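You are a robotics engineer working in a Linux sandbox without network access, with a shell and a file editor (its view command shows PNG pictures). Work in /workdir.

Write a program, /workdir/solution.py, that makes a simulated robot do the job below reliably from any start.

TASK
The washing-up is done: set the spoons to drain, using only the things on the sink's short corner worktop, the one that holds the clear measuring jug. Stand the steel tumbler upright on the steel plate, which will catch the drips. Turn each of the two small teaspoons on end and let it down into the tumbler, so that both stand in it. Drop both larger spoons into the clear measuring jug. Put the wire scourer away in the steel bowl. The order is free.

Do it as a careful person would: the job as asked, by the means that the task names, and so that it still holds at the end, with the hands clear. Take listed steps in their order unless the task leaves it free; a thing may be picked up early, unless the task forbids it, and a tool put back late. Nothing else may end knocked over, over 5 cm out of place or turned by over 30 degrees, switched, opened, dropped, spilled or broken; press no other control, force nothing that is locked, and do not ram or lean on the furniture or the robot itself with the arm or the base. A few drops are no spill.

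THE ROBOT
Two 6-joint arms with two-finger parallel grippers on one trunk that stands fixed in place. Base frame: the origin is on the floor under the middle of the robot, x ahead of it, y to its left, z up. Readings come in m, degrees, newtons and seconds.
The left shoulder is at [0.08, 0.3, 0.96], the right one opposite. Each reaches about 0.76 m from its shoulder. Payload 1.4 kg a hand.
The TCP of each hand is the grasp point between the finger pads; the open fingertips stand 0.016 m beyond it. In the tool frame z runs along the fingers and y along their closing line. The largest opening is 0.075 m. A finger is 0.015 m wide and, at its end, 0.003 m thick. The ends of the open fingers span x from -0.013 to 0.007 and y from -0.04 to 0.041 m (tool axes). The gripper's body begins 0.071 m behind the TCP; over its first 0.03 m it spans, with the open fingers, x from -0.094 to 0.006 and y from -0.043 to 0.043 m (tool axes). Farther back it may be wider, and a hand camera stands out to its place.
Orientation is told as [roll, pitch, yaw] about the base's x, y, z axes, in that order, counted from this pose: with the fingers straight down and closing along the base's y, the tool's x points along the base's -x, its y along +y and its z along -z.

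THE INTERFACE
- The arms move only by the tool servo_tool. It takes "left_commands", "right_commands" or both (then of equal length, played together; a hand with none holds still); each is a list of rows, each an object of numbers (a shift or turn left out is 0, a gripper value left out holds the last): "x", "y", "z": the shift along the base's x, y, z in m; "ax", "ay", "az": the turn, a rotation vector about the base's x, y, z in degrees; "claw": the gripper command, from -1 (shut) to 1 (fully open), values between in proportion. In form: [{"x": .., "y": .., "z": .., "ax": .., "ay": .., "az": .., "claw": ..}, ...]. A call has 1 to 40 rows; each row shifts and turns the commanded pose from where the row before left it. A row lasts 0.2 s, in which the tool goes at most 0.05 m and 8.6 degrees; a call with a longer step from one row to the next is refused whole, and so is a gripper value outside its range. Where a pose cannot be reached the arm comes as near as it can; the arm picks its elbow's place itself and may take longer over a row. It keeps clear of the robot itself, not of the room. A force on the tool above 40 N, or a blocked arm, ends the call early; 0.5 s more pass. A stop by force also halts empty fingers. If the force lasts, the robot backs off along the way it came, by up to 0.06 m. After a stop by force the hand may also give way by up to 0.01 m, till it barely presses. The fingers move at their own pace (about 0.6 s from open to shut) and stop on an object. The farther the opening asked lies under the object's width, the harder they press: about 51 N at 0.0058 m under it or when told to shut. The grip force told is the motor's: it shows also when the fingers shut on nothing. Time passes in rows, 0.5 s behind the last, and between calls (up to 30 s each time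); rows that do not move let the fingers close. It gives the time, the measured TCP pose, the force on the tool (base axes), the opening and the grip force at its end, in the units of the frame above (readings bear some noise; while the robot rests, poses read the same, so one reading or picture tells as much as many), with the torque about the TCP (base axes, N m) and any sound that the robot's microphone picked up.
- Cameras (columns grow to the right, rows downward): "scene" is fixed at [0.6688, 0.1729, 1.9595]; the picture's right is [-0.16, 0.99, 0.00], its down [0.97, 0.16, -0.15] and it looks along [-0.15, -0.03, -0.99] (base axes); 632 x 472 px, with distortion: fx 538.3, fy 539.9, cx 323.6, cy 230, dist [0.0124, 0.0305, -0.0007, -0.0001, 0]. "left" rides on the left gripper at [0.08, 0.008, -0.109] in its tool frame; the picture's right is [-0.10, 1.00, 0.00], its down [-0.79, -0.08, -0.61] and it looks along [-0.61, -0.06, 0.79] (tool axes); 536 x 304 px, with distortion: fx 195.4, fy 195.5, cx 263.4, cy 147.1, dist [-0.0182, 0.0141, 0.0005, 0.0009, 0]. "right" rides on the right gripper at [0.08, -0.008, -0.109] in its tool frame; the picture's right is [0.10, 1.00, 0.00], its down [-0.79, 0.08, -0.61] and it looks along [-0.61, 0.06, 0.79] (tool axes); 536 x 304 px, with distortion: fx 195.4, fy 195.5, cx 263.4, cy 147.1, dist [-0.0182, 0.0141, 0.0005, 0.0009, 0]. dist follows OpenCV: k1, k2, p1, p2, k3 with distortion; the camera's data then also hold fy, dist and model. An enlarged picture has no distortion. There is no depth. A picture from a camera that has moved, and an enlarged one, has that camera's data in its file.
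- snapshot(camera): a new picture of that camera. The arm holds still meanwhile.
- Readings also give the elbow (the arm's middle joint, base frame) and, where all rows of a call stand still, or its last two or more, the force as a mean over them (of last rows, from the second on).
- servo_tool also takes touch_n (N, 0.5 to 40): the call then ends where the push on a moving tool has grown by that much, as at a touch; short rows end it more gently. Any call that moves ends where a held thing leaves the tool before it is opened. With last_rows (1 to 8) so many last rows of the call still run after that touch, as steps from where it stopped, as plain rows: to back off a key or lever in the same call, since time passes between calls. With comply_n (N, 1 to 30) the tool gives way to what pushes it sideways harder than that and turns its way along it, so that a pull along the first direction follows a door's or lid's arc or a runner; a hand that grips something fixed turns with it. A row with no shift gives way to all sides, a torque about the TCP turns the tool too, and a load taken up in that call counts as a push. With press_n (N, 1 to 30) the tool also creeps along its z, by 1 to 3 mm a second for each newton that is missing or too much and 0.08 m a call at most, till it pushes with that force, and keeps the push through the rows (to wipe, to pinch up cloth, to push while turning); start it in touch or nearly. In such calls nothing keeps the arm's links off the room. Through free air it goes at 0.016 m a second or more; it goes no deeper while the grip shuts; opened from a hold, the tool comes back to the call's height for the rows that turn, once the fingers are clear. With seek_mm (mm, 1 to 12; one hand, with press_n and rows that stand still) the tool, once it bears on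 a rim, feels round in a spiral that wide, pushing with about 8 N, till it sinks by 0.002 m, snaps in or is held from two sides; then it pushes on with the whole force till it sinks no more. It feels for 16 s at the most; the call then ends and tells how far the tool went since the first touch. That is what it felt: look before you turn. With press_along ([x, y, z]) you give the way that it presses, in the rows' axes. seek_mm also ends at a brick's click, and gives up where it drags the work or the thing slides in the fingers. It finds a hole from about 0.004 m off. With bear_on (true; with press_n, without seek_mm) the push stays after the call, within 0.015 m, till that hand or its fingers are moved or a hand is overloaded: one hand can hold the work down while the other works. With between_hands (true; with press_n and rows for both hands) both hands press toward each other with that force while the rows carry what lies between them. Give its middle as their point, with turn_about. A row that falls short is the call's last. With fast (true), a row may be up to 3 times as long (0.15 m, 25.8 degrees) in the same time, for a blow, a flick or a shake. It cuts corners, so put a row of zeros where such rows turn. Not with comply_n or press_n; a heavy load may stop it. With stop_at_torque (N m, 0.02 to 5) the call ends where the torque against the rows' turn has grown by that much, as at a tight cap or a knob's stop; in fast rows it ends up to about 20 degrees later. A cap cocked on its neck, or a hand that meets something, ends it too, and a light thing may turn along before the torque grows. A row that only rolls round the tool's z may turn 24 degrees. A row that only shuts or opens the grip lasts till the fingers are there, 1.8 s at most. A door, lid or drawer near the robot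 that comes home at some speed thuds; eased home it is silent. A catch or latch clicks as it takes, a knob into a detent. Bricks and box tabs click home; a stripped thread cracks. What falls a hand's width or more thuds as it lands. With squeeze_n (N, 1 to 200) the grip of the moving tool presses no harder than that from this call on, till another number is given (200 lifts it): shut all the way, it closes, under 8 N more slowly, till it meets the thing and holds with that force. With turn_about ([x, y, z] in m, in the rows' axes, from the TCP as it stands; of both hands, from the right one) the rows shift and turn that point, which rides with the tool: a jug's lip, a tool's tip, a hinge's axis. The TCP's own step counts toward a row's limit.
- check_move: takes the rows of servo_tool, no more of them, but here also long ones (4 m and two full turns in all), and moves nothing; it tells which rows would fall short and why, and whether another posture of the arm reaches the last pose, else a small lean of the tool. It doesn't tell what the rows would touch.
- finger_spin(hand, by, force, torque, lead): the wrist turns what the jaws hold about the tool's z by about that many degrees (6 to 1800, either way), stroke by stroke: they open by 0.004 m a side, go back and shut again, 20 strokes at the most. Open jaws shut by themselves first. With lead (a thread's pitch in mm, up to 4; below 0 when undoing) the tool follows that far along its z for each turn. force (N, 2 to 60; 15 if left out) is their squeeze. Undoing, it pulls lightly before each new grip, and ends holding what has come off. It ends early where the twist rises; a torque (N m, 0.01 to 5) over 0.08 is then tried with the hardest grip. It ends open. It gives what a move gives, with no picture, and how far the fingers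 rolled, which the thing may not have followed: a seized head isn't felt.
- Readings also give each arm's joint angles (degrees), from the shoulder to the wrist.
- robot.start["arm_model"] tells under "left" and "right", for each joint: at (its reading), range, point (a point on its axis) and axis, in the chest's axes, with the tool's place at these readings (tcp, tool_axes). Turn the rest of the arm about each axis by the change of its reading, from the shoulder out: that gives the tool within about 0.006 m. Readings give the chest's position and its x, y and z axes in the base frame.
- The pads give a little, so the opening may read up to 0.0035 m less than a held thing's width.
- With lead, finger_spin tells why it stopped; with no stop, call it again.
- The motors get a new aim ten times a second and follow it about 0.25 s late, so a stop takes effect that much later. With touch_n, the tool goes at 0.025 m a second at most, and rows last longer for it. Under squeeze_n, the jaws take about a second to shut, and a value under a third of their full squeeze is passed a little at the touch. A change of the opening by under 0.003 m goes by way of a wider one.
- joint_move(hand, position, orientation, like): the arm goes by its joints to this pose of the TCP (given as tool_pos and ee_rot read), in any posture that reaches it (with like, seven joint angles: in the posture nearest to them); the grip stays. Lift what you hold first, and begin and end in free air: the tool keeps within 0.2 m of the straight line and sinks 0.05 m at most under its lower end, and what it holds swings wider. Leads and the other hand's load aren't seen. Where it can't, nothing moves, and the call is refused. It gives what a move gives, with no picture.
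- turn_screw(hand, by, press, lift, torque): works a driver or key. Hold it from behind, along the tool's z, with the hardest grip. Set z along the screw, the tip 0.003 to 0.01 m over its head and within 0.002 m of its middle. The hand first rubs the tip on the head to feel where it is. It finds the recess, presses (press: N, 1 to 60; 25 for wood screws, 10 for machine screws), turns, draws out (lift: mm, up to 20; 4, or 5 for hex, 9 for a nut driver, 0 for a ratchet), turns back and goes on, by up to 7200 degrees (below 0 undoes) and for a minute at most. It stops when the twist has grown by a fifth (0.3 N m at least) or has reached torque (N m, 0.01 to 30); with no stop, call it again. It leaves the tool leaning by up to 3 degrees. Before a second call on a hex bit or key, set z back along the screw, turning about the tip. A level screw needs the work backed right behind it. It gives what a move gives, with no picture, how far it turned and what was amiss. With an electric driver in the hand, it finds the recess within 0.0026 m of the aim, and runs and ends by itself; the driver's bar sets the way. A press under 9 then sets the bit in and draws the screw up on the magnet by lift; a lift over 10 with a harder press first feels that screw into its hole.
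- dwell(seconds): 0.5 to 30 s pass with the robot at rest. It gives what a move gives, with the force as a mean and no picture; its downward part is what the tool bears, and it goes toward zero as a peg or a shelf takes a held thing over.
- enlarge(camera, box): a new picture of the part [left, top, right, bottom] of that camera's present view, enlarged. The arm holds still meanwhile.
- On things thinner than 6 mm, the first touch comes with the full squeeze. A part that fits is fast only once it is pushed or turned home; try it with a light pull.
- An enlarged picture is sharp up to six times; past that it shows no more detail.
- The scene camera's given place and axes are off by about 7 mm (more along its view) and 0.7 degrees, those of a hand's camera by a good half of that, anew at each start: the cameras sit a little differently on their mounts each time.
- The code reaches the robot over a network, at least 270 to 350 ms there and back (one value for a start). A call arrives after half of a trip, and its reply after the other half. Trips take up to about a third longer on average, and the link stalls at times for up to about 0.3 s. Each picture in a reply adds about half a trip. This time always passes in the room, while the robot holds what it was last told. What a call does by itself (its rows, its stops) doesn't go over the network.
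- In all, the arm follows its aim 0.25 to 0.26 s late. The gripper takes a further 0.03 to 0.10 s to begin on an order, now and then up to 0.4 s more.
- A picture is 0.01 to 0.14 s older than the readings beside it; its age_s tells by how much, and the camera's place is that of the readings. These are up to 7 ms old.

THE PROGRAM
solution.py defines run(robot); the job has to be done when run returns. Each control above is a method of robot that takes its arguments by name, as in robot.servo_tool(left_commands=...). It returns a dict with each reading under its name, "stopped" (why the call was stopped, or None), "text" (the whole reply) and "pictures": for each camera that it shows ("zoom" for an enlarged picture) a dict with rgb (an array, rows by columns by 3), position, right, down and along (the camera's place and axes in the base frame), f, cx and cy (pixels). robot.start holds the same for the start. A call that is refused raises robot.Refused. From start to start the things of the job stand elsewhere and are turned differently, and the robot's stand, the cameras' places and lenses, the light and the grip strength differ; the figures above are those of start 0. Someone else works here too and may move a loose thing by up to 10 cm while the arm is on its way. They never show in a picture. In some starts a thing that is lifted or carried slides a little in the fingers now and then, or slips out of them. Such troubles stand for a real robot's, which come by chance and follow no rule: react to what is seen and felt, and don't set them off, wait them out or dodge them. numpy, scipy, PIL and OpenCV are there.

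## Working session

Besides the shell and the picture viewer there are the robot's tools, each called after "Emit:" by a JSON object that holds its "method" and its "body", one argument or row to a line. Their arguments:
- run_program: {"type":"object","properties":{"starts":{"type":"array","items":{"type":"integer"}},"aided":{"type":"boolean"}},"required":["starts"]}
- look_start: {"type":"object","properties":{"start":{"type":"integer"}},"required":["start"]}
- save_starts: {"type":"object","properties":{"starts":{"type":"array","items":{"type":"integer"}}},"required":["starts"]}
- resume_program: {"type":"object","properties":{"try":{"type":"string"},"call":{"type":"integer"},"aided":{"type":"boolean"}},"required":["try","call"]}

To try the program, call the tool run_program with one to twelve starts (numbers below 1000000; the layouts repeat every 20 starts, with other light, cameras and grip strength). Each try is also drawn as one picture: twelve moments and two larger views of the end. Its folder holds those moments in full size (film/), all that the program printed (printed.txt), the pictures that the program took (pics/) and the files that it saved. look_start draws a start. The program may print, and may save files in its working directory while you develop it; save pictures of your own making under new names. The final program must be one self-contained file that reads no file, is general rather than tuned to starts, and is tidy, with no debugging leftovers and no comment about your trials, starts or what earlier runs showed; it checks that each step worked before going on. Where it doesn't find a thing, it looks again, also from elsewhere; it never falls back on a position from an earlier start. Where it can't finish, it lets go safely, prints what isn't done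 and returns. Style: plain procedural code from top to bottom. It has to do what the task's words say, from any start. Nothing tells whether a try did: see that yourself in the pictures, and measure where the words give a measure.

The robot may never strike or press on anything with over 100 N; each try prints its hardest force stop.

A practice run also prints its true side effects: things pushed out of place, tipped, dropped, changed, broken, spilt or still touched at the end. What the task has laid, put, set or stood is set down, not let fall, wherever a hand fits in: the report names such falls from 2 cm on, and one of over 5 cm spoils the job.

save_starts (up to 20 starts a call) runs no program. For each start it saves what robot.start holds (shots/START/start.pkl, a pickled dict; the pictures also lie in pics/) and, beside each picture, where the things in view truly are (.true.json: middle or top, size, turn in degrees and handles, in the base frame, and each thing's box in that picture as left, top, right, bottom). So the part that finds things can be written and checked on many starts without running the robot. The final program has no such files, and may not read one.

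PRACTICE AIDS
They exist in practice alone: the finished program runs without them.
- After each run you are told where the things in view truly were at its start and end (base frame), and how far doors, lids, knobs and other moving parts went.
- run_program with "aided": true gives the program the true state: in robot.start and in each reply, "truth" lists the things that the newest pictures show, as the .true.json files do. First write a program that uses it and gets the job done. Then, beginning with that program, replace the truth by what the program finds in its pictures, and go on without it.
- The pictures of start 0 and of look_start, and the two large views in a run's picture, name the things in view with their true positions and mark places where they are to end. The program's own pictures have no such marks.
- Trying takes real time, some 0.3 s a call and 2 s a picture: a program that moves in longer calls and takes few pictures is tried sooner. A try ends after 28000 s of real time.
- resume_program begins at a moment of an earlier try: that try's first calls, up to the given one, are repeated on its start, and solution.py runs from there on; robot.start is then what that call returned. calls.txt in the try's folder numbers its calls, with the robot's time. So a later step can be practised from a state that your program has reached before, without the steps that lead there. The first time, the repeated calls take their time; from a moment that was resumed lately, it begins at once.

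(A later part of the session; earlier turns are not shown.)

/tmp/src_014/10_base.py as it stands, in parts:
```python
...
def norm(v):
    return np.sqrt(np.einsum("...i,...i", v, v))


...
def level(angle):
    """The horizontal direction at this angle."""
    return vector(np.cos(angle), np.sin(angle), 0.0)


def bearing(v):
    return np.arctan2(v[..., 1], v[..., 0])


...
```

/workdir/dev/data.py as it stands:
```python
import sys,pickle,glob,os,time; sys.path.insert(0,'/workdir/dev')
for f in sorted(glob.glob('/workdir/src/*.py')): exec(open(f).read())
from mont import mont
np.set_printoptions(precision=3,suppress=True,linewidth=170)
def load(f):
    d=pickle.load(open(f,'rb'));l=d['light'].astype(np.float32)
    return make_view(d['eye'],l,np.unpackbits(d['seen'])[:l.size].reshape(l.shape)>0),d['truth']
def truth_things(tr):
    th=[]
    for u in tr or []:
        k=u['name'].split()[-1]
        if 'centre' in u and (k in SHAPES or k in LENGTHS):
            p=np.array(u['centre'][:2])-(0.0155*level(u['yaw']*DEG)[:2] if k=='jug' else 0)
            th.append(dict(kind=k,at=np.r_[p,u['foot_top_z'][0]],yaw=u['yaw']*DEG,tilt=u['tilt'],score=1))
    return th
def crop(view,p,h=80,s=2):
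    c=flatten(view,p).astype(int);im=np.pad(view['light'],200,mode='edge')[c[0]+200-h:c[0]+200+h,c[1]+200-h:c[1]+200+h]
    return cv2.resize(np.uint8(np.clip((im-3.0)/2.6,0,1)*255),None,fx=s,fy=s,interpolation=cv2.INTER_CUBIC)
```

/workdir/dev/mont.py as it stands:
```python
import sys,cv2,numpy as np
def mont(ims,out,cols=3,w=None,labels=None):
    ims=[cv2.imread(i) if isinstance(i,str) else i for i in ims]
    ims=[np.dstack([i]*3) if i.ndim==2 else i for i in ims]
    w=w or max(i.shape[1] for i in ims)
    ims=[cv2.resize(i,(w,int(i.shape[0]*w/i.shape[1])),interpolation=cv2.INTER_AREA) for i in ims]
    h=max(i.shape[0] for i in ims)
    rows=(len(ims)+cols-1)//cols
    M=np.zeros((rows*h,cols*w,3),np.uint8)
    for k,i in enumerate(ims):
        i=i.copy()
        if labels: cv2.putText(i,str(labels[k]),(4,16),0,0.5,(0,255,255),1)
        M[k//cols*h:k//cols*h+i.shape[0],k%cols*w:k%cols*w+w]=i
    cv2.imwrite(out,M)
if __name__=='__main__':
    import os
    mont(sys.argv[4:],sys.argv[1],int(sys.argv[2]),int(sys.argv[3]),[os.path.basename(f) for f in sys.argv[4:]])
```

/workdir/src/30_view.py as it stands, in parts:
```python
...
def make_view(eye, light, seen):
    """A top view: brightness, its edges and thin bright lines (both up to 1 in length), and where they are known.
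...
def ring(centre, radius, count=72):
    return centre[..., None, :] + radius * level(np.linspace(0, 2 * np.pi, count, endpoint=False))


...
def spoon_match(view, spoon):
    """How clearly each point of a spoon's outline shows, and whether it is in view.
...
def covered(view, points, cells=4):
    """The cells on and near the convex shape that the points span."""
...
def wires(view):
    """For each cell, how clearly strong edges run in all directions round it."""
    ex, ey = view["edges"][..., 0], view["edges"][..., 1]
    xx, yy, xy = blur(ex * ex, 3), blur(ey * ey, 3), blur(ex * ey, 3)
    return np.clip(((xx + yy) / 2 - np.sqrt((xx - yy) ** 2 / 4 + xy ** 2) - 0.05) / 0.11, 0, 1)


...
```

```bash
cd /workdir; cat > /tmp/r6.py <<'EOF'
exec(open('dev/data.py').read())
def sp(v,t):
    m,se=spoon_match(v,t);return [(m.sum()+2)/(se.sum()+4),(np.abs(m).sum()+2)/(se.sum()+4)]
def sc(v,t):
    spot=covered(v,ring(t['at']+0.025*UP,0.022),0)&v['seen']
    return [(wires(v)[spot].sum()+100)/(spot.sum()+200),(norm(v['edges'])[spot].sum()+100)/(spot.sum()+200),v['light'][spot].mean()-np.percentile(v['light'][v['seen']&covered(v,ring(t['at'],0.15),0)],30)]
R={'sp':[],'sc':[]}
for f in sorted(glob.glob('/tmp/pres_*.pkl')):
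  for n,r,d,t in pickle.load(open(f,'rb')):
    l=d['light'].astype(np.float32);v=make_view(d['eye'],l,np.unpackbits(d['seen'])[:l.size].reshape(l.shape)>0)
    if t['kind'] in LENGTHS:
        a=sp(v,t);b=[sp(v,dict(t,at=t['at']+o*level(t['yaw']+an))) for o,an in((0.012,1.57),(0.03,-1.57),(0.03,0),(0.03,3.14))]
        R['sp'].append(np.r_[a,np.ravel(b)])
        if a[0]<0.25 or a[1]<0.45: print(f[-7:-4],n,t['kind'],np.round(a,2),np.round(b,2).tolist())
    else:
        a=sc(v,t);b=[sc(v,dict(t,at=t['at']+0.07*level(reach+1.57*s))) for s in(1,-1) for reach in [bearing(t['at']-d['eye'])]]
        R['sc'].append(np.r_[a,np.ravel(b)]);print(f[-7:-4],n,t['kind'],np.round(a,2),np.round(b,2).tolist())
for k in R: print(k);print(np.nanpercentile(R[k],[2,10,50,90,98],axis=0).round(2))
EOF
echo ok
```

```text
ok
```

```bash
cd /workdir; export OMP_NUM_THREADS=1 OPENBLAS_NUM_THREADS=1; python3 /tmp/r6.py 2>/dev/null
```

```text
102 40 scourer [0.11 0.49 0.05] [[0.12, 0.43, 0.27], [0.03, 0.27, 0.64]]
102 56 scourer [0.59 0.52 0.36] [[0.1, 0.41, -0.09], [0.05, 0.36, 0.26]]
102 58 scourer [0.62 0.53 0.32] [[0.1, 0.41, 0.0], [0.07, 0.36, 0.31]]
102 60 scourer [0.53 0.52 0.28] [[0.09, 0.42, 0.05], [0.05, 0.38, 0.43]]
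102 62 scourer [0.55 0.54 0.23] [[0.08, 0.42, 0.13], [0.06, 0.43, 0.7]]
102 184 spoon [0.24 0.45] [[0.02, 0.37], [0.06, 0.27], [0.03, 0.34], [-0.04, 0.36]]
104 256 scourer [0.21 0.44 0.34] [[0.04, 0.27, 0.1], [0.04, 0.23, 0.02]]
104 258 scourer [0.18 0.43 0.29] [[0.04, 0.27, 0.05], [0.05, 0.22, 0.01]]
104 260 scourer [0.22 0.44 0.23] [[0.06, 0.29, 0.02], [0.06, 0.23, 0.02]]
104 262 scourer [0.18 0.46 0.18] [[0.05, 0.3, 0.02], [0.07, 0.22, 0.05]]
105 297 scourer [0.29 0.44 0.38] [[0.04, 0.2, 0.09], [0.04, 0.22, 0.84]]
105 299 scourer [0.27 0.43 0.35] [[0.04, 0.19, 0.12], [0.04, 0.2, 0.94]]
105 302 scourer [0.32 0.45 0.3 ] [[0.05, 0.19, 0.14], [0.05, 0.17, 0.99]]
105 304 scourer [0.24 0.46 0.21] [[0.06, 0.17, 0.2], [0.07, 0.18, 0.95]]
106 73 spoon [0.05 0.19] [[0.04, 0.17], [0.09, 0.19], [0.0, 0.2], [0.09, 0.17]]
106 176 teaspoon [0.24 0.48] [[-0.04, 0.31], [0.01, 0.29], [0.11, 0.37], [-0.08, 0.33]]
106 178 teaspoon [0.12 0.48] [[-0.01, 0.29], [0.03, 0.3], [0.08, 0.36], [-0.17, 0.4]]
106 191 teaspoon [0.12 0.48] [[-0.05, 0.35], [-0.0, 0.27], [0.11, 0.37], [-0.06, 0.37]]
106 193 teaspoon [-0.18  0.45] [[-0.05, 0.31], [0.05, 0.27], [0.05, 0.39], [-0.03, 0.39]]
106 196 teaspoon [-0.13  0.47] [[0.0, 0.39], [0.05, 0.28], [0.1, 0.38], [-0.05, 0.42]]
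106 198 teaspoon [-0.17  0.44] [[0.13, 0.36], [0.04, 0.25], [0.03, 0.38], [-0.07, 0.45]]
106 294 scourer [0.42 0.55 0.19] [[0.04, 0.2, 0.05], [0.04, 0.12, 0.95]]
106 296 scourer [0.33 0.54 0.16] [[0.04, 0.18, 0.15], [0.04, 0.12, 0.93]]
106 299 scourer [0.32 0.56 0.17] [[0.04, 0.17, 0.22], [0.04, 0.13, 0.91]]
106 301 scourer [0.1  0.58 0.15] [[0.06, 0.17, 0.41], [0.06, 0.29, 0.77]]
106 314 scourer [0.52 0.53 0.24] [[0.04, 0.28, -0.07], [0.04, 0.2, 0.94]]
106 316 scourer [0.49 0.52 0.25] [[0.05, 0.27, -0.07], [0.06, 0.19, 0.97]]
106 318 scourer [0.51 0.52 0.24] [[0.05, 0.26, -0.04], [0.05, 0.16, 0.99]]
106 320 scourer [0.47 0.53 0.08] [[0.05, 0.24, 0.03], [0.06, 0.17, 0.98]]
107 34 scourer [0.17 0.34 0.11] [[0.36, 0.47, -0.03], [0.06, 0.36, 0.36]]
107 36 scourer [0.17 0.36 0.16] [[0.34, 0.44, -0.11], [0.06, 0.36, 0.32]]
107 38 scourer [0.17 0.34 0.2 ] [[0.22, 0.43, -0.1], [0.07, 0.37, 0.39]]
107 43 scourer [0.07 0.31 0.35] [[0.11, 0.32, -0.09], [0.05, 0.35, 0.4]]
107 56 scourer [0.57 0.51 0.43] [[0.09, 0.36, -0.26], [0.05, 0.37, 0.63]]
107 58 scourer [0.58 0.54 0.41] [[0.11, 0.36, -0.24], [0.04, 0.34, 0.84]]
107 60 scourer [0.55 0.54 0.37] [[0.13, 0.37, -0.24], [0.05, 0.35, 0.95]]
107 62 scourer [0.43 0.53 0.3 ] [[0.14, 0.35, -0.16], [0.06, 0.29, 1.05]]
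108 333 scourer [0.19 0.55 0.11] [[0.03, 0.14, 0.38], [0.03, 0.17, 0.47]]
108 336 scourer [0.13 0.56 0.1 ] [[0.02, 0.13, 0.44], [0.02, 0.17, 0.52]]
108 338 scourer [0.02 0.51 0.07] [[0.03, 0.1, 0.57], [0.03, 0.15, 0.69]]
108 354 scourer [0.63 0.54 0.3 ] [[0.04, 0.27, 0.01], [0.04, 0.26, 0.63]]
108 356 scourer [0.6  0.53 0.25] [[0.04, 0.27, 0.02], [0.05, 0.24, 0.78]]
108 358 scourer [0.58 0.54 0.21] [[0.05, 0.26, 0.05], [0.05, 0.21, 0.91]]
108 360 scourer [0.5  0.53 0.16] [[0.06, 0.25, 0.11], [0.06, 0.13, 1.06]]
110 123 spoon [-0.1  0.3] [[0.03, 0.23], [-0.07, 0.41], [-0.05, 0.33], [0.05, 0.27]]
110 289 scourer [0.38 0.47 0.24] [[0.04, 0.26, 0.01], [0.04, 0.3, 0.18]]
110 291 scourer [0.41 0.46 0.19] [[0.05, 0.25, -0.01], [0.05, 0.3, 0.23]]
110 293 scourer [0.42 0.48 0.13] [[0.06, 0.25, -0.02], [0.06, 0.31, 0.29]]
110 295 scourer [0.39 0.49 0.06] [[0.06, 0.25, 0.02], [0.07, 0.32, 0.44]]
111 123 spoon [0.06 0.22] [[0.1, 0.21], [0.08, 0.2], [0.04, 0.24], [-0.02, 0.18]]
111 265 scourer [0.25 0.45 0.38] [[0.04, 0.2, 0.11], [0.04, 0.14, 1.28]]
111 267 scourer [0.3  0.46 0.33] [[0.05, 0.21, 0.08], [0.05, 0.14, 1.4]]
111 270 scourer [0.31 0.48 0.23] [[0.06, 0.22, 0.06], [0.05, 0.13, 1.45]]
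111 272 scourer [0.33 0.49 0.19] [[0.07, 0.23, 0.03], [0.06, 0.13, 1.49]]
113 40 scourer [0.64 0.54 0.55] [[0.06, 0.29, 0.05], [0.07, 0.32, 1.17]]
113 42 scourer [0.07 0.37 0.19] [[0.08, 0.34, 0.07], [0.07, 0.32, 1.11]]
113 58 scourer [0.64 0.54 0.44] [[0.08, 0.47, 0.41], [0.16, 0.4, 0.02]]
113 60 scourer [0.66 0.55 0.41] [[0.07, 0.45, 0.45], [0.16, 0.41, 0.06]]
113 62 scourer [0.7  0.55 0.33] [[0.08, 0.45, 0.43], [0.18, 0.42, 0.03]]
113 64 scourer [0.67 0.55 0.3 ] [[0.13, 0.43, 0.25], [0.17, 0.43, 0.04]]
114 34 scourer [0.45 0.47 0.54] [[0.04, 0.22, 0.09], [0.05, 0.29, 0.16]]
114 36 scourer [0.44 0.48 0.52] [[0.05, 0.21, 0.1], [0.05, 0.28, 0.19]]
114 39 scourer [0.45 0.5  0.47] [[0.06, 0.22, 0.12], [0.07, 0.32, 0.27]]
114 41 scourer [0.49 0.49 0.4 ] [[0.07, 0.19, 0.12], [0.06, 0.31, 0.35]]
114 135 spoon [-0.01  0.49] [[-0.11, 0.29], [0.18, 0.28], [-0.1, 0.27], [-0.16, 0.33]]
114 154 spoon [-0.34  0.56] [[-0.03, 0.34], [0.01, 0.26], [-0.08, 0.28], [-0.14, 0.34]]
114 236 teaspoon [-0.21  0.52] [[0.1, 0.33], [0.09, 0.28], [0.1, 0.45], [-0.13, 0.49]]
114 253 teaspoon [0.04 0.6 ] [[0.02, 0.33], [0.08, 0.29], [0.06, 0.5], [-0.17, 0.49]]
114 255 teaspoon [-0.13  0.52] [[0.04, 0.33], [0.07, 0.34], [0.04, 0.44], [-0.18, 0.52]]
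114 292 teaspoon [-0.2   0.56] [[-0.13, 0.42], [-0.03, 0.27], [-0.22, 0.39], [-0.1, 0.39]]
114 309 teaspoon [-0.19  0.6 ] [[-0.12, 0.35], [-0.02, 0.24], [-0.13, 0.35], [-0.12, 0.36]]
114 311 teaspoon [-0.19  0.61] [[-0.09, 0.37], [-0.02, 0.26], [-0.17, 0.36], [-0.13, 0.4]]
118 54 scourer [0.05 0.37 0.36] [[0.07, 0.35, 0.36], [0.03, 0.21, 0.49]]
118 67 scourer [0.25 0.42 0.48] [[0.04, 0.37, 0.09], [0.04, 0.24, 0.75]]
118 69 scourer [0.23 0.42 0.47] [[0.07, 0.39, 0.16], [0.05, 0.24, 0.93]]
118 71 scourer [0.2  0.42 0.44] [[0.07, 0.4, 0.26], [0.06, 0.18, 1.1]]
118 73 scourer [0.19 0.42 0.37] [[0.05, 0.38, 0.28], [0.07, 0.13, 1.13]]
119 211 spoon [0.27 0.41] [[-0.02, 0.24], [0.04, 0.14], [-0.06, 0.27], [0.01, 0.35]]
119 213 spoon [0.29 0.43] [[0.03, 0.27], [0.05, 0.15], [-0.02, 0.26], [-0.02, 0.33]]
119 250 scourer [0.37 0.53 0.31] [[0.04, 0.18, 0.18], [0.04, 0.18, 0.39]]
119 252 scourer [0.32 0.55 0.23] [[0.04, 0.17, 0.26], [0.04, 0.23, 0.47]]
119 254 scourer [0.28 0.55 0.17] [[0.04, 0.16, 0.34], [0.04, 0.26, 0.6]]
119 256 scourer [0.2  0.58 0.15] [[0.04, 0.13, 0.48], [0.04, 0.27, 0.93]]
sp
[[-0.18  0.44 -0.18  0.22 -0.07  0.17 -0.07  0.25 -0.14  0.26]
 [ 0.3   0.52 -0.14  0.25 -0.04  0.19  0.09  0.31 -0.01  0.29]
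 [ 0.61  0.68 -0.05  0.31  0.02  0.23  0.26  0.44  0.13  0.35]
 [ 0.78  0.79  0.1   0.38  0.1   0.28  0.66  0.7   0.38  0.51]
 [ 0.82  0.83  0.17  0.41  0.14  0.31  0.74  0.75  0.46  0.56]]
sc
[[ 0.05  0.34  0.07  0.03  0.13 -0.24  0.03  0.12  0.02]
 [ 0.14  0.42  0.12  0.04  0.17 -0.09  0.04  0.13  0.05]
 [ 0.33  0.51  0.25  0.06  0.27  0.09  0.05  0.24  0.64]
 [ 0.61  0.55  0.44  0.11  0.43  0.41  0.07  0.37  1.11]
 [ 0.66  0.57  0.53  0.31  0.46  0.47  0.17  0.43  1.44]]
```

```bash
cd /workdir; ls; wc -l src/*.py; cat src/10_base.py src/20_arm.py
```

```text
dev
pics
runs
shots
solution.py
src
start0
view
  116 src/10_base.py
  194 src/20_arm.py
  430 src/30_view.py
  126 src/40_sight.py
  311 src/50_plan.py
  263 src/60_job.py
 1440 total
"""Sets the spoons to drain.

The scene camera's enlarged pictures are joined into a top view of the worktop, in which the things are
found by their outlines. The hand cameras are located on that view by the worktop's speckle, and this
calibrates the arms. Grasps and releases are chosen for reach and clearance. Every round begins with a
new look, so whatever was moved or dropped meanwhile is dealt with where it then is.
"""
import contextlib
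import itertools

import cv2
import numpy as np
from scipy.ndimage import map_coordinates
from scipy.optimize import least_squares
from scipy.spatial.transform import Rotation

# Lengths are in m and angles in radians. A pose is a pair (position, rotation matrix).
DEG = np.pi / 180
UP = np.array([0.0, 0.0, 1.0])
TOP = 0.82  # height of the worktop

# Round things: radius at the foot, radius at the rim, height, thickness of the floor.
SHAPES = {
    "plate": (0.088, 0.105, 0.020, 0.004),
    "bowl": (0.038, 0.067, 0.051, 0.006),
    "jug": (0.048, 0.0605, 0.145, 0.006),
    "tumbler": (0.0285, 0.0345, 0.092, 0.004),
    "scourer": (0.034, 0.034, 0.035, 0.0),
}
# Spoons: length, and half width and height along it from the handle's end, as shares of the length.
LENGTHS = {"spoon": 0.189, "teaspoon": 0.140}
SPOON_WIDTH = ([0, 0.01, 0.03, 0.06, 0.2, 0.4, 0.62, 0.67, 0.70, 0.74, 0.79, 0.84, 0.90, 0.95, 0.98, 1],
               [0.005, 0.02, 0.032, 0.034, 0.031, 0.022, 0.0145, 0.017, 0.04, 0.075, 0.097, 0.103, 0.092, 0.065,
                0.04, 0.012])
SPOON_HEIGHT = ([0, 0.1, 0.2, 0.365, 0.5, 0.64, 0.7, 0.84, 1],
                [0.03, 0.015, 0.02, 0.05, 0.078, 0.098, 0.09, 0.065, 0.035])


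# ---------------------------------------------------------------- geometry

def norm(v):
    return np.sqrt(np.einsum("...i,...i", v, v))


def unit(v):
    return v / (norm(v)[..., None] + 1e-12)


def vector(*parts):
    return np.stack(np.broadcast_arrays(*parts), -1).astype(float)


def level(angle):
    """The horizontal direction at this angle."""
    return vector(np.cos(angle), np.sin(angle), 0.0)


def bearing(v):
    return np.arctan2(v[..., 1], v[..., 0])


def combinations(*choices):
    """One array for each of the choices, holding all their combinations."""
    return np.array(list(itertools.product(*choices)), float).T


def about(axis, angle):
    """Rotations about the x, y or z axis (0, 1, 2)."""
    i, j = (axis + 1) % 3, (axis + 2) % 3
    R = np.zeros(np.shape(angle) + (3, 3))
    R[..., axis, axis] = 1
    R[..., i, i] = R[..., j, j] = np.cos(angle)
    R[..., j, i] = np.sin(angle)
    R[..., i, j] = -np.sin(angle)
    return R


def turn(rotation_vector):
    return Rotation.from_rotvec(rotation_vector).as_matrix()


def turn_of(R):
    return Rotation.from_matrix(R).as_rotvec()


def back(R):
    return np.swapaxes(R, -1, -2)


def attitude(heading, pitch, roll=0.0):
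    """The tool pointing along the heading and by pitch below the horizontal."""
    return about(2, heading) @ about(1, np.pi / 2 + pitch) @ about(2, roll)


def camera_axes(picture):
    u, _, v = np.linalg.svd(np.array([picture["right"], picture["down"], picture["along"]]).T)
    return u @ v


def posed(picture, position, axes):
    """The same picture, taken from another place."""
    return dict(picture, position=position, right=axes[:, 0], down=axes[:, 1], along=axes[:, 2])


def project(picture, points):
    """Columns and rows at which the points show."""
    rel = points - picture["position"]
    depth = np.maximum(rel @ picture["along"], 1e-3)
    x, y = np.clip(rel @ picture["right"] / depth, -3, 3), np.clip(rel @ picture["down"] / depth, -3, 3)
    k1, k2, p1, p2, k3 = picture.get("dist", np.zeros(5))
    r2 = x * x + y * y
    gain = 1 + r2 * (k1 + r2 * (k2 + r2 * k3))
    x, y = x * gain + 2 * p1 * x * y + p2 * (r2 + 2 * x * x), y * gain + p1 * (r2 + 2 * y * y) + 2 * p2 * x * y
    return vector(picture["f"] * x + picture["cx"], picture.get("fy", picture["f"]) * y + picture["cy"])


# ---------------------------------------------------------------- the arms

SHOULDERS = {"left": np.array([0.06, 0.3, 0.96]), "right": np.array([0.06, -0.3, 0.96])}
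UPPER_ARM, FOREARM, WRIST, HAND = np.array([[0, 0, 0.264], [-0.06, 0, 0.245], [0, 0, 0.0739], [0.044, 0, 0.1664]])
JOINT_RANGES = np.array([[-85, -45, 24, -80, -78, -108], [85, 112, 168, 80, 78, 108]]) * DEG
WIDEST = 0.075
# How far the true arm may differ from its readings: the joints' zeros, the wrist's sag, the tool's shift and
# turn, and the shift, turn and scale of the top view about its middle.
ERROR_SIZES = np.r_[np.array([1, 1, 1.5, 5, 1, 4, 0.6]) * DEG, [0.008] * 3, [0.007] * 3, [0.025] * 3, [0.012] * 3, 0.01]
MIDDLE = np.array([0.5, 0.2, TOP])


def links(side, q):
    """The places of the elbow, the wrist and the wrist's motor, and the tool's pose, for joint angles."""
    swing = about(2, q[..., 0])
    upper, fore, wrist = (swing @ about(1, q[..., 1:end].sum(-1)) for end in (2, 3, 4))
    hand = wrist @ about(0, -q[..., 4]) @ about(2, q[..., 5])
    elbow = SHOULDERS[side] + swing @ [0.02, 0, 0] + upper @ UPPER_ARM
    knuckle = elbow + fore @ FOREARM
    motor = knuckle + wrist @ (WRIST - [0.068, 0, 0])
    return np.stack([elbow, knuckle, motor], -2), (knuckle + wrist @ WRIST + hand @ HAND, hand)


def solve_joints(side, pose):
    """Joint angles for a pose; out of reach they come with the elbow stretched beyond its range."""
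    position, R = pose
    wrist = position - R @ HAND - SHOULDERS[side]
    swing = bearing(wrist)
    local = about(2, -swing) @ R
    pitch = np.arctan2(local[..., 0, 2], local[..., 2, 2]) % (2 * np.pi)
    out, up = norm(wrist[..., :2]) - 0.02 - WRIST[2] * np.sin(pitch), wrist[..., 2] - WRIST[2] * np.cos(pitch)
    a, b = norm(UPPER_ARM), norm(FOREARM)
    bend = np.arccos(np.clip((out ** 2 + up ** 2 - a ** 2 - b ** 2) / (2 * a * b), -1, 1))
    lean = np.arctan2(out, up) - np.arctan2(b * np.sin(bend), a + b * np.cos(bend))
    elbow = bend + np.arctan2(-FOREARM[0], FOREARM[2])
    return vector(swing, lean, elbow, pitch - lean - elbow, np.arcsin(np.clip(local[..., 1, 2], -1, 1)),
                  np.arctan2(local[..., 1, 0], local[..., 1, 1]))


def spare_range(q):
    """The angle by which the joint nearest to its limit is short of it."""
    return np.minimum(q - JOINT_RANGES[0], JOINT_RANGES[1] - q).min(-1)


def joint_errors(errors, q):
    return errors[:6] + errors[6] * np.sin(q[..., 1:4].sum(-1, keepdims=True)) * np.eye(6)[3]


def pose_at(arm, q):
    """Where the tool is in the top view's frame when the joints read q."""
    errors = arm["errors"]
    position, R = links(arm["side"], q + joint_errors(errors, q))[1]
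    tilt = turn(errors[16:19])
    position = MIDDLE + errors[13:16] + (1 + errors[19]) * (position + R @ errors[7:10] - MIDDLE) @ tilt.T
    return position, tilt @ R @ turn(errors[10:13])


def camera_at(arm, q):
    position, R = pose_at(arm, q)
    return position + (1 + arm["errors"][19]) * R @ arm["mount"][0], R @ arm["mount"][1]


def joints_for(arm, pose):
    """The inverse of pose_at."""
    errors = arm["errors"]
    tilt = turn(errors[16:19])
    R = tilt.T @ pose[1] @ turn(errors[10:13]).T
    position = MIDDLE + (pose[0] - MIDDLE - errors[13:16]) @ tilt / (1 + errors[19]) - R @ errors[7:10]
    q = solve_joints(arm["side"], (position, R))
    return q - joint_errors(errors, q)


def tool_pose(arm):
    return pose_at(arm, arm["joints"])


def read_pose(reply, side):
    R = Rotation.from_euler("xyz", reply[side + "_ee_rot"], degrees=True).as_matrix() @ about(1, np.pi)
    return np.array(reply[side + "_tool_pos"]), R


def read_arm(arm, reply):
    """The joint angles are worked out from the tool's pose, which is told more finely."""
    arm["joints"] = solve_joints(arm["side"], read_pose(reply, arm["side"]))
    arm["opening"] = reply[arm["side"] + "_gripper_width"]


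def make_arm(robot, side):
    arm = {"robot": robot, "side": side, "errors": np.zeros(len(ERROR_SIZES)), "sightings": []}
    read_arm(arm, robot.start)
    arm["aim"] = arm["joints"]
    picture, (position, R) = robot.start["pictures"][side], read_pose(robot.start, side)
    arm["mount"] = (R.T @ (picture["position"] - position), R.T @ camera_axes(picture))
    return arm


def around_shoulder(arm, heading, distance, height, pitch, roll=0.0):
    """A pose that points away from the shoulder; its angles are given in degrees."""
    position = SHOULDERS[arm["side"]] + distance * level(heading * DEG)
    return np.r_[position[:2], height], attitude(heading * DEG, pitch * DEG, roll * DEG)


# ---------------------------------------------------------------- moving

FAST, STEADY, SLOW = 0.04, 0.024, 0.008  # the longest step of a row
# The least by which each joint trails its aim when it turns forward and backward.
LAG = np.array([[0.1, 0.55, -0.1, 0.3, 0.2, 0.25], [0, -0.55, -0.4, -0.1, -0.25, -0.15]]) * DEG


def servo(arm, rows):
    """Plays rows. A call that is refused or cut short sets the aim to where the arm is and raises RuntimeError."""
    robot, side = arm["robot"], arm["side"]
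    for first in range(0, len(rows), 40):
        try:
            reply = robot.servo_tool(**{side + "_commands": rows[first:first + 40]})
            trouble = "a row fell short" if "out of reach" in reply["text"] else None
        except robot.Refused as refusal:
            reply, trouble = robot.dwell(seconds=0.5), refusal
        read_arm(arm, reply)
        if trouble:
            with contextlib.suppress(robot.Refused):
                robot.joint_move(hand=side, position=reply[side + "_tool_pos"], orientation=reply[side + "_ee_rot"],
                                 like=reply[side + "_joint angles"])
        if trouble or reply["stopped"]:
            arm["aim"] = arm["joints"]
            raise RuntimeError(f"the {side} arm stopped: {trouble or reply['stopped']}")


def steps_of(arm, path):
    """The shifts and turns of the tool from each point of a path of joint angles to the next."""
    positions, R = links(arm["side"], path)[1]
    return np.diff(positions, axis=0), turn_of(R[1:] @ back(R[:-1]))


def follow(arm, path, step):
    """Moves the aim along a path of joint angles, starting and ending softly."""
    path = np.vstack([arm["aim"], path])
    shifts, turns = steps_of(arm, path)
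    done = np.r_[0, np.cumsum(np.maximum(norm(shifts) / step, norm(turns) / min(7.5 * DEG, step / 0.2)) + 1e-6)]
    time = np.linspace(0, 1, int(1.3 * done[-1]) + 2)
    share = 0.5 * time + 0.5 * time ** 2 * (3 - 2 * time)
    shifts, turns = steps_of(arm, vector(*(np.interp(share * done[-1], done, angles) for angles in path.T)))
    arm["aim"] = path[-1]
    servo(arm, [dict(zip(("x", "y", "z", "ax", "ay", "az"), row)) for row in np.c_[shifts, turns / DEG].tolist()])


def set_opening(arm, opening):
    servo(arm, [{"claw": float(2 * opening / WIDEST - 1)}, {}, {}])


def through(*stations, count=24):
    """A path of joint angles with straight stretches between the stations."""
    return np.vstack([np.linspace(a, b, count) for a, b in zip(stations, stations[1:])])


def straight(start, end, count=12):
    """Poses on the straight line between two poses, or between each pair of many."""
    share = np.linspace(0, 1, count).reshape((-1,) + (1,) * start[0].ndim)
    turns = share * turn_of(end[1] @ back(start[1]))
    return (start[0] + share * (end[0] - start[0]),
            turn(turns.reshape(-1, 3)).reshape(turns.shape + (3,)) @ start[1])


def slide_to(arm, pose, step):
    """Moves the tool straight to a pose, allowing for the joints' lag behind their aim."""
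    path = joints_for(arm, straight(tool_pose(arm), pose))
    if spare_range(path[-1]) < -4 * DEG:
        raise RuntimeError("a pose is out of reach")
    lag, way = arm["aim"] - arm["joints"], path[-1] - path[len(path) // 2]
    lag = np.select([way > 0.05 * DEG, way < -0.05 * DEG], [np.maximum(lag, LAG[0]), np.minimum(lag, LAG[1])], lag)
    follow(arm, path + np.clip(lag, -2.5 * DEG, 2.5 * DEG), step)


def held_up(arm):
    """How far the tool is above its aim. In free air that is no more than the joints' lag."""
    return steps_of(arm, np.array([arm["aim"], arm["joints"]]))[0][0, 2]


def settle(arm, pose, tolerance, tries=4):
    """Corrects the aim until the tool is at the pose, within a tolerance along each of the tool's axes."""
    for _ in range(tries):
        if np.all(np.abs((pose[0] - tool_pose(arm)[0]) @ pose[1]) < tolerance):
            break
        slide_to(arm, pose, SLOW)


def lower(arm, end):
    """Lowers the load in short steps until the tool is at a pose or the load stands on something."""
    start = tool_pose(arm)
    for pose in list(zip(*straight(start, end, 2 + int(norm(end[0] - start[0]) / 0.015))))[1:]:
        slide_to(arm, pose, SLOW)
        if held_up(arm) > 0.016:
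            follow(arm, arm["joints"], SLOW)
            break
```

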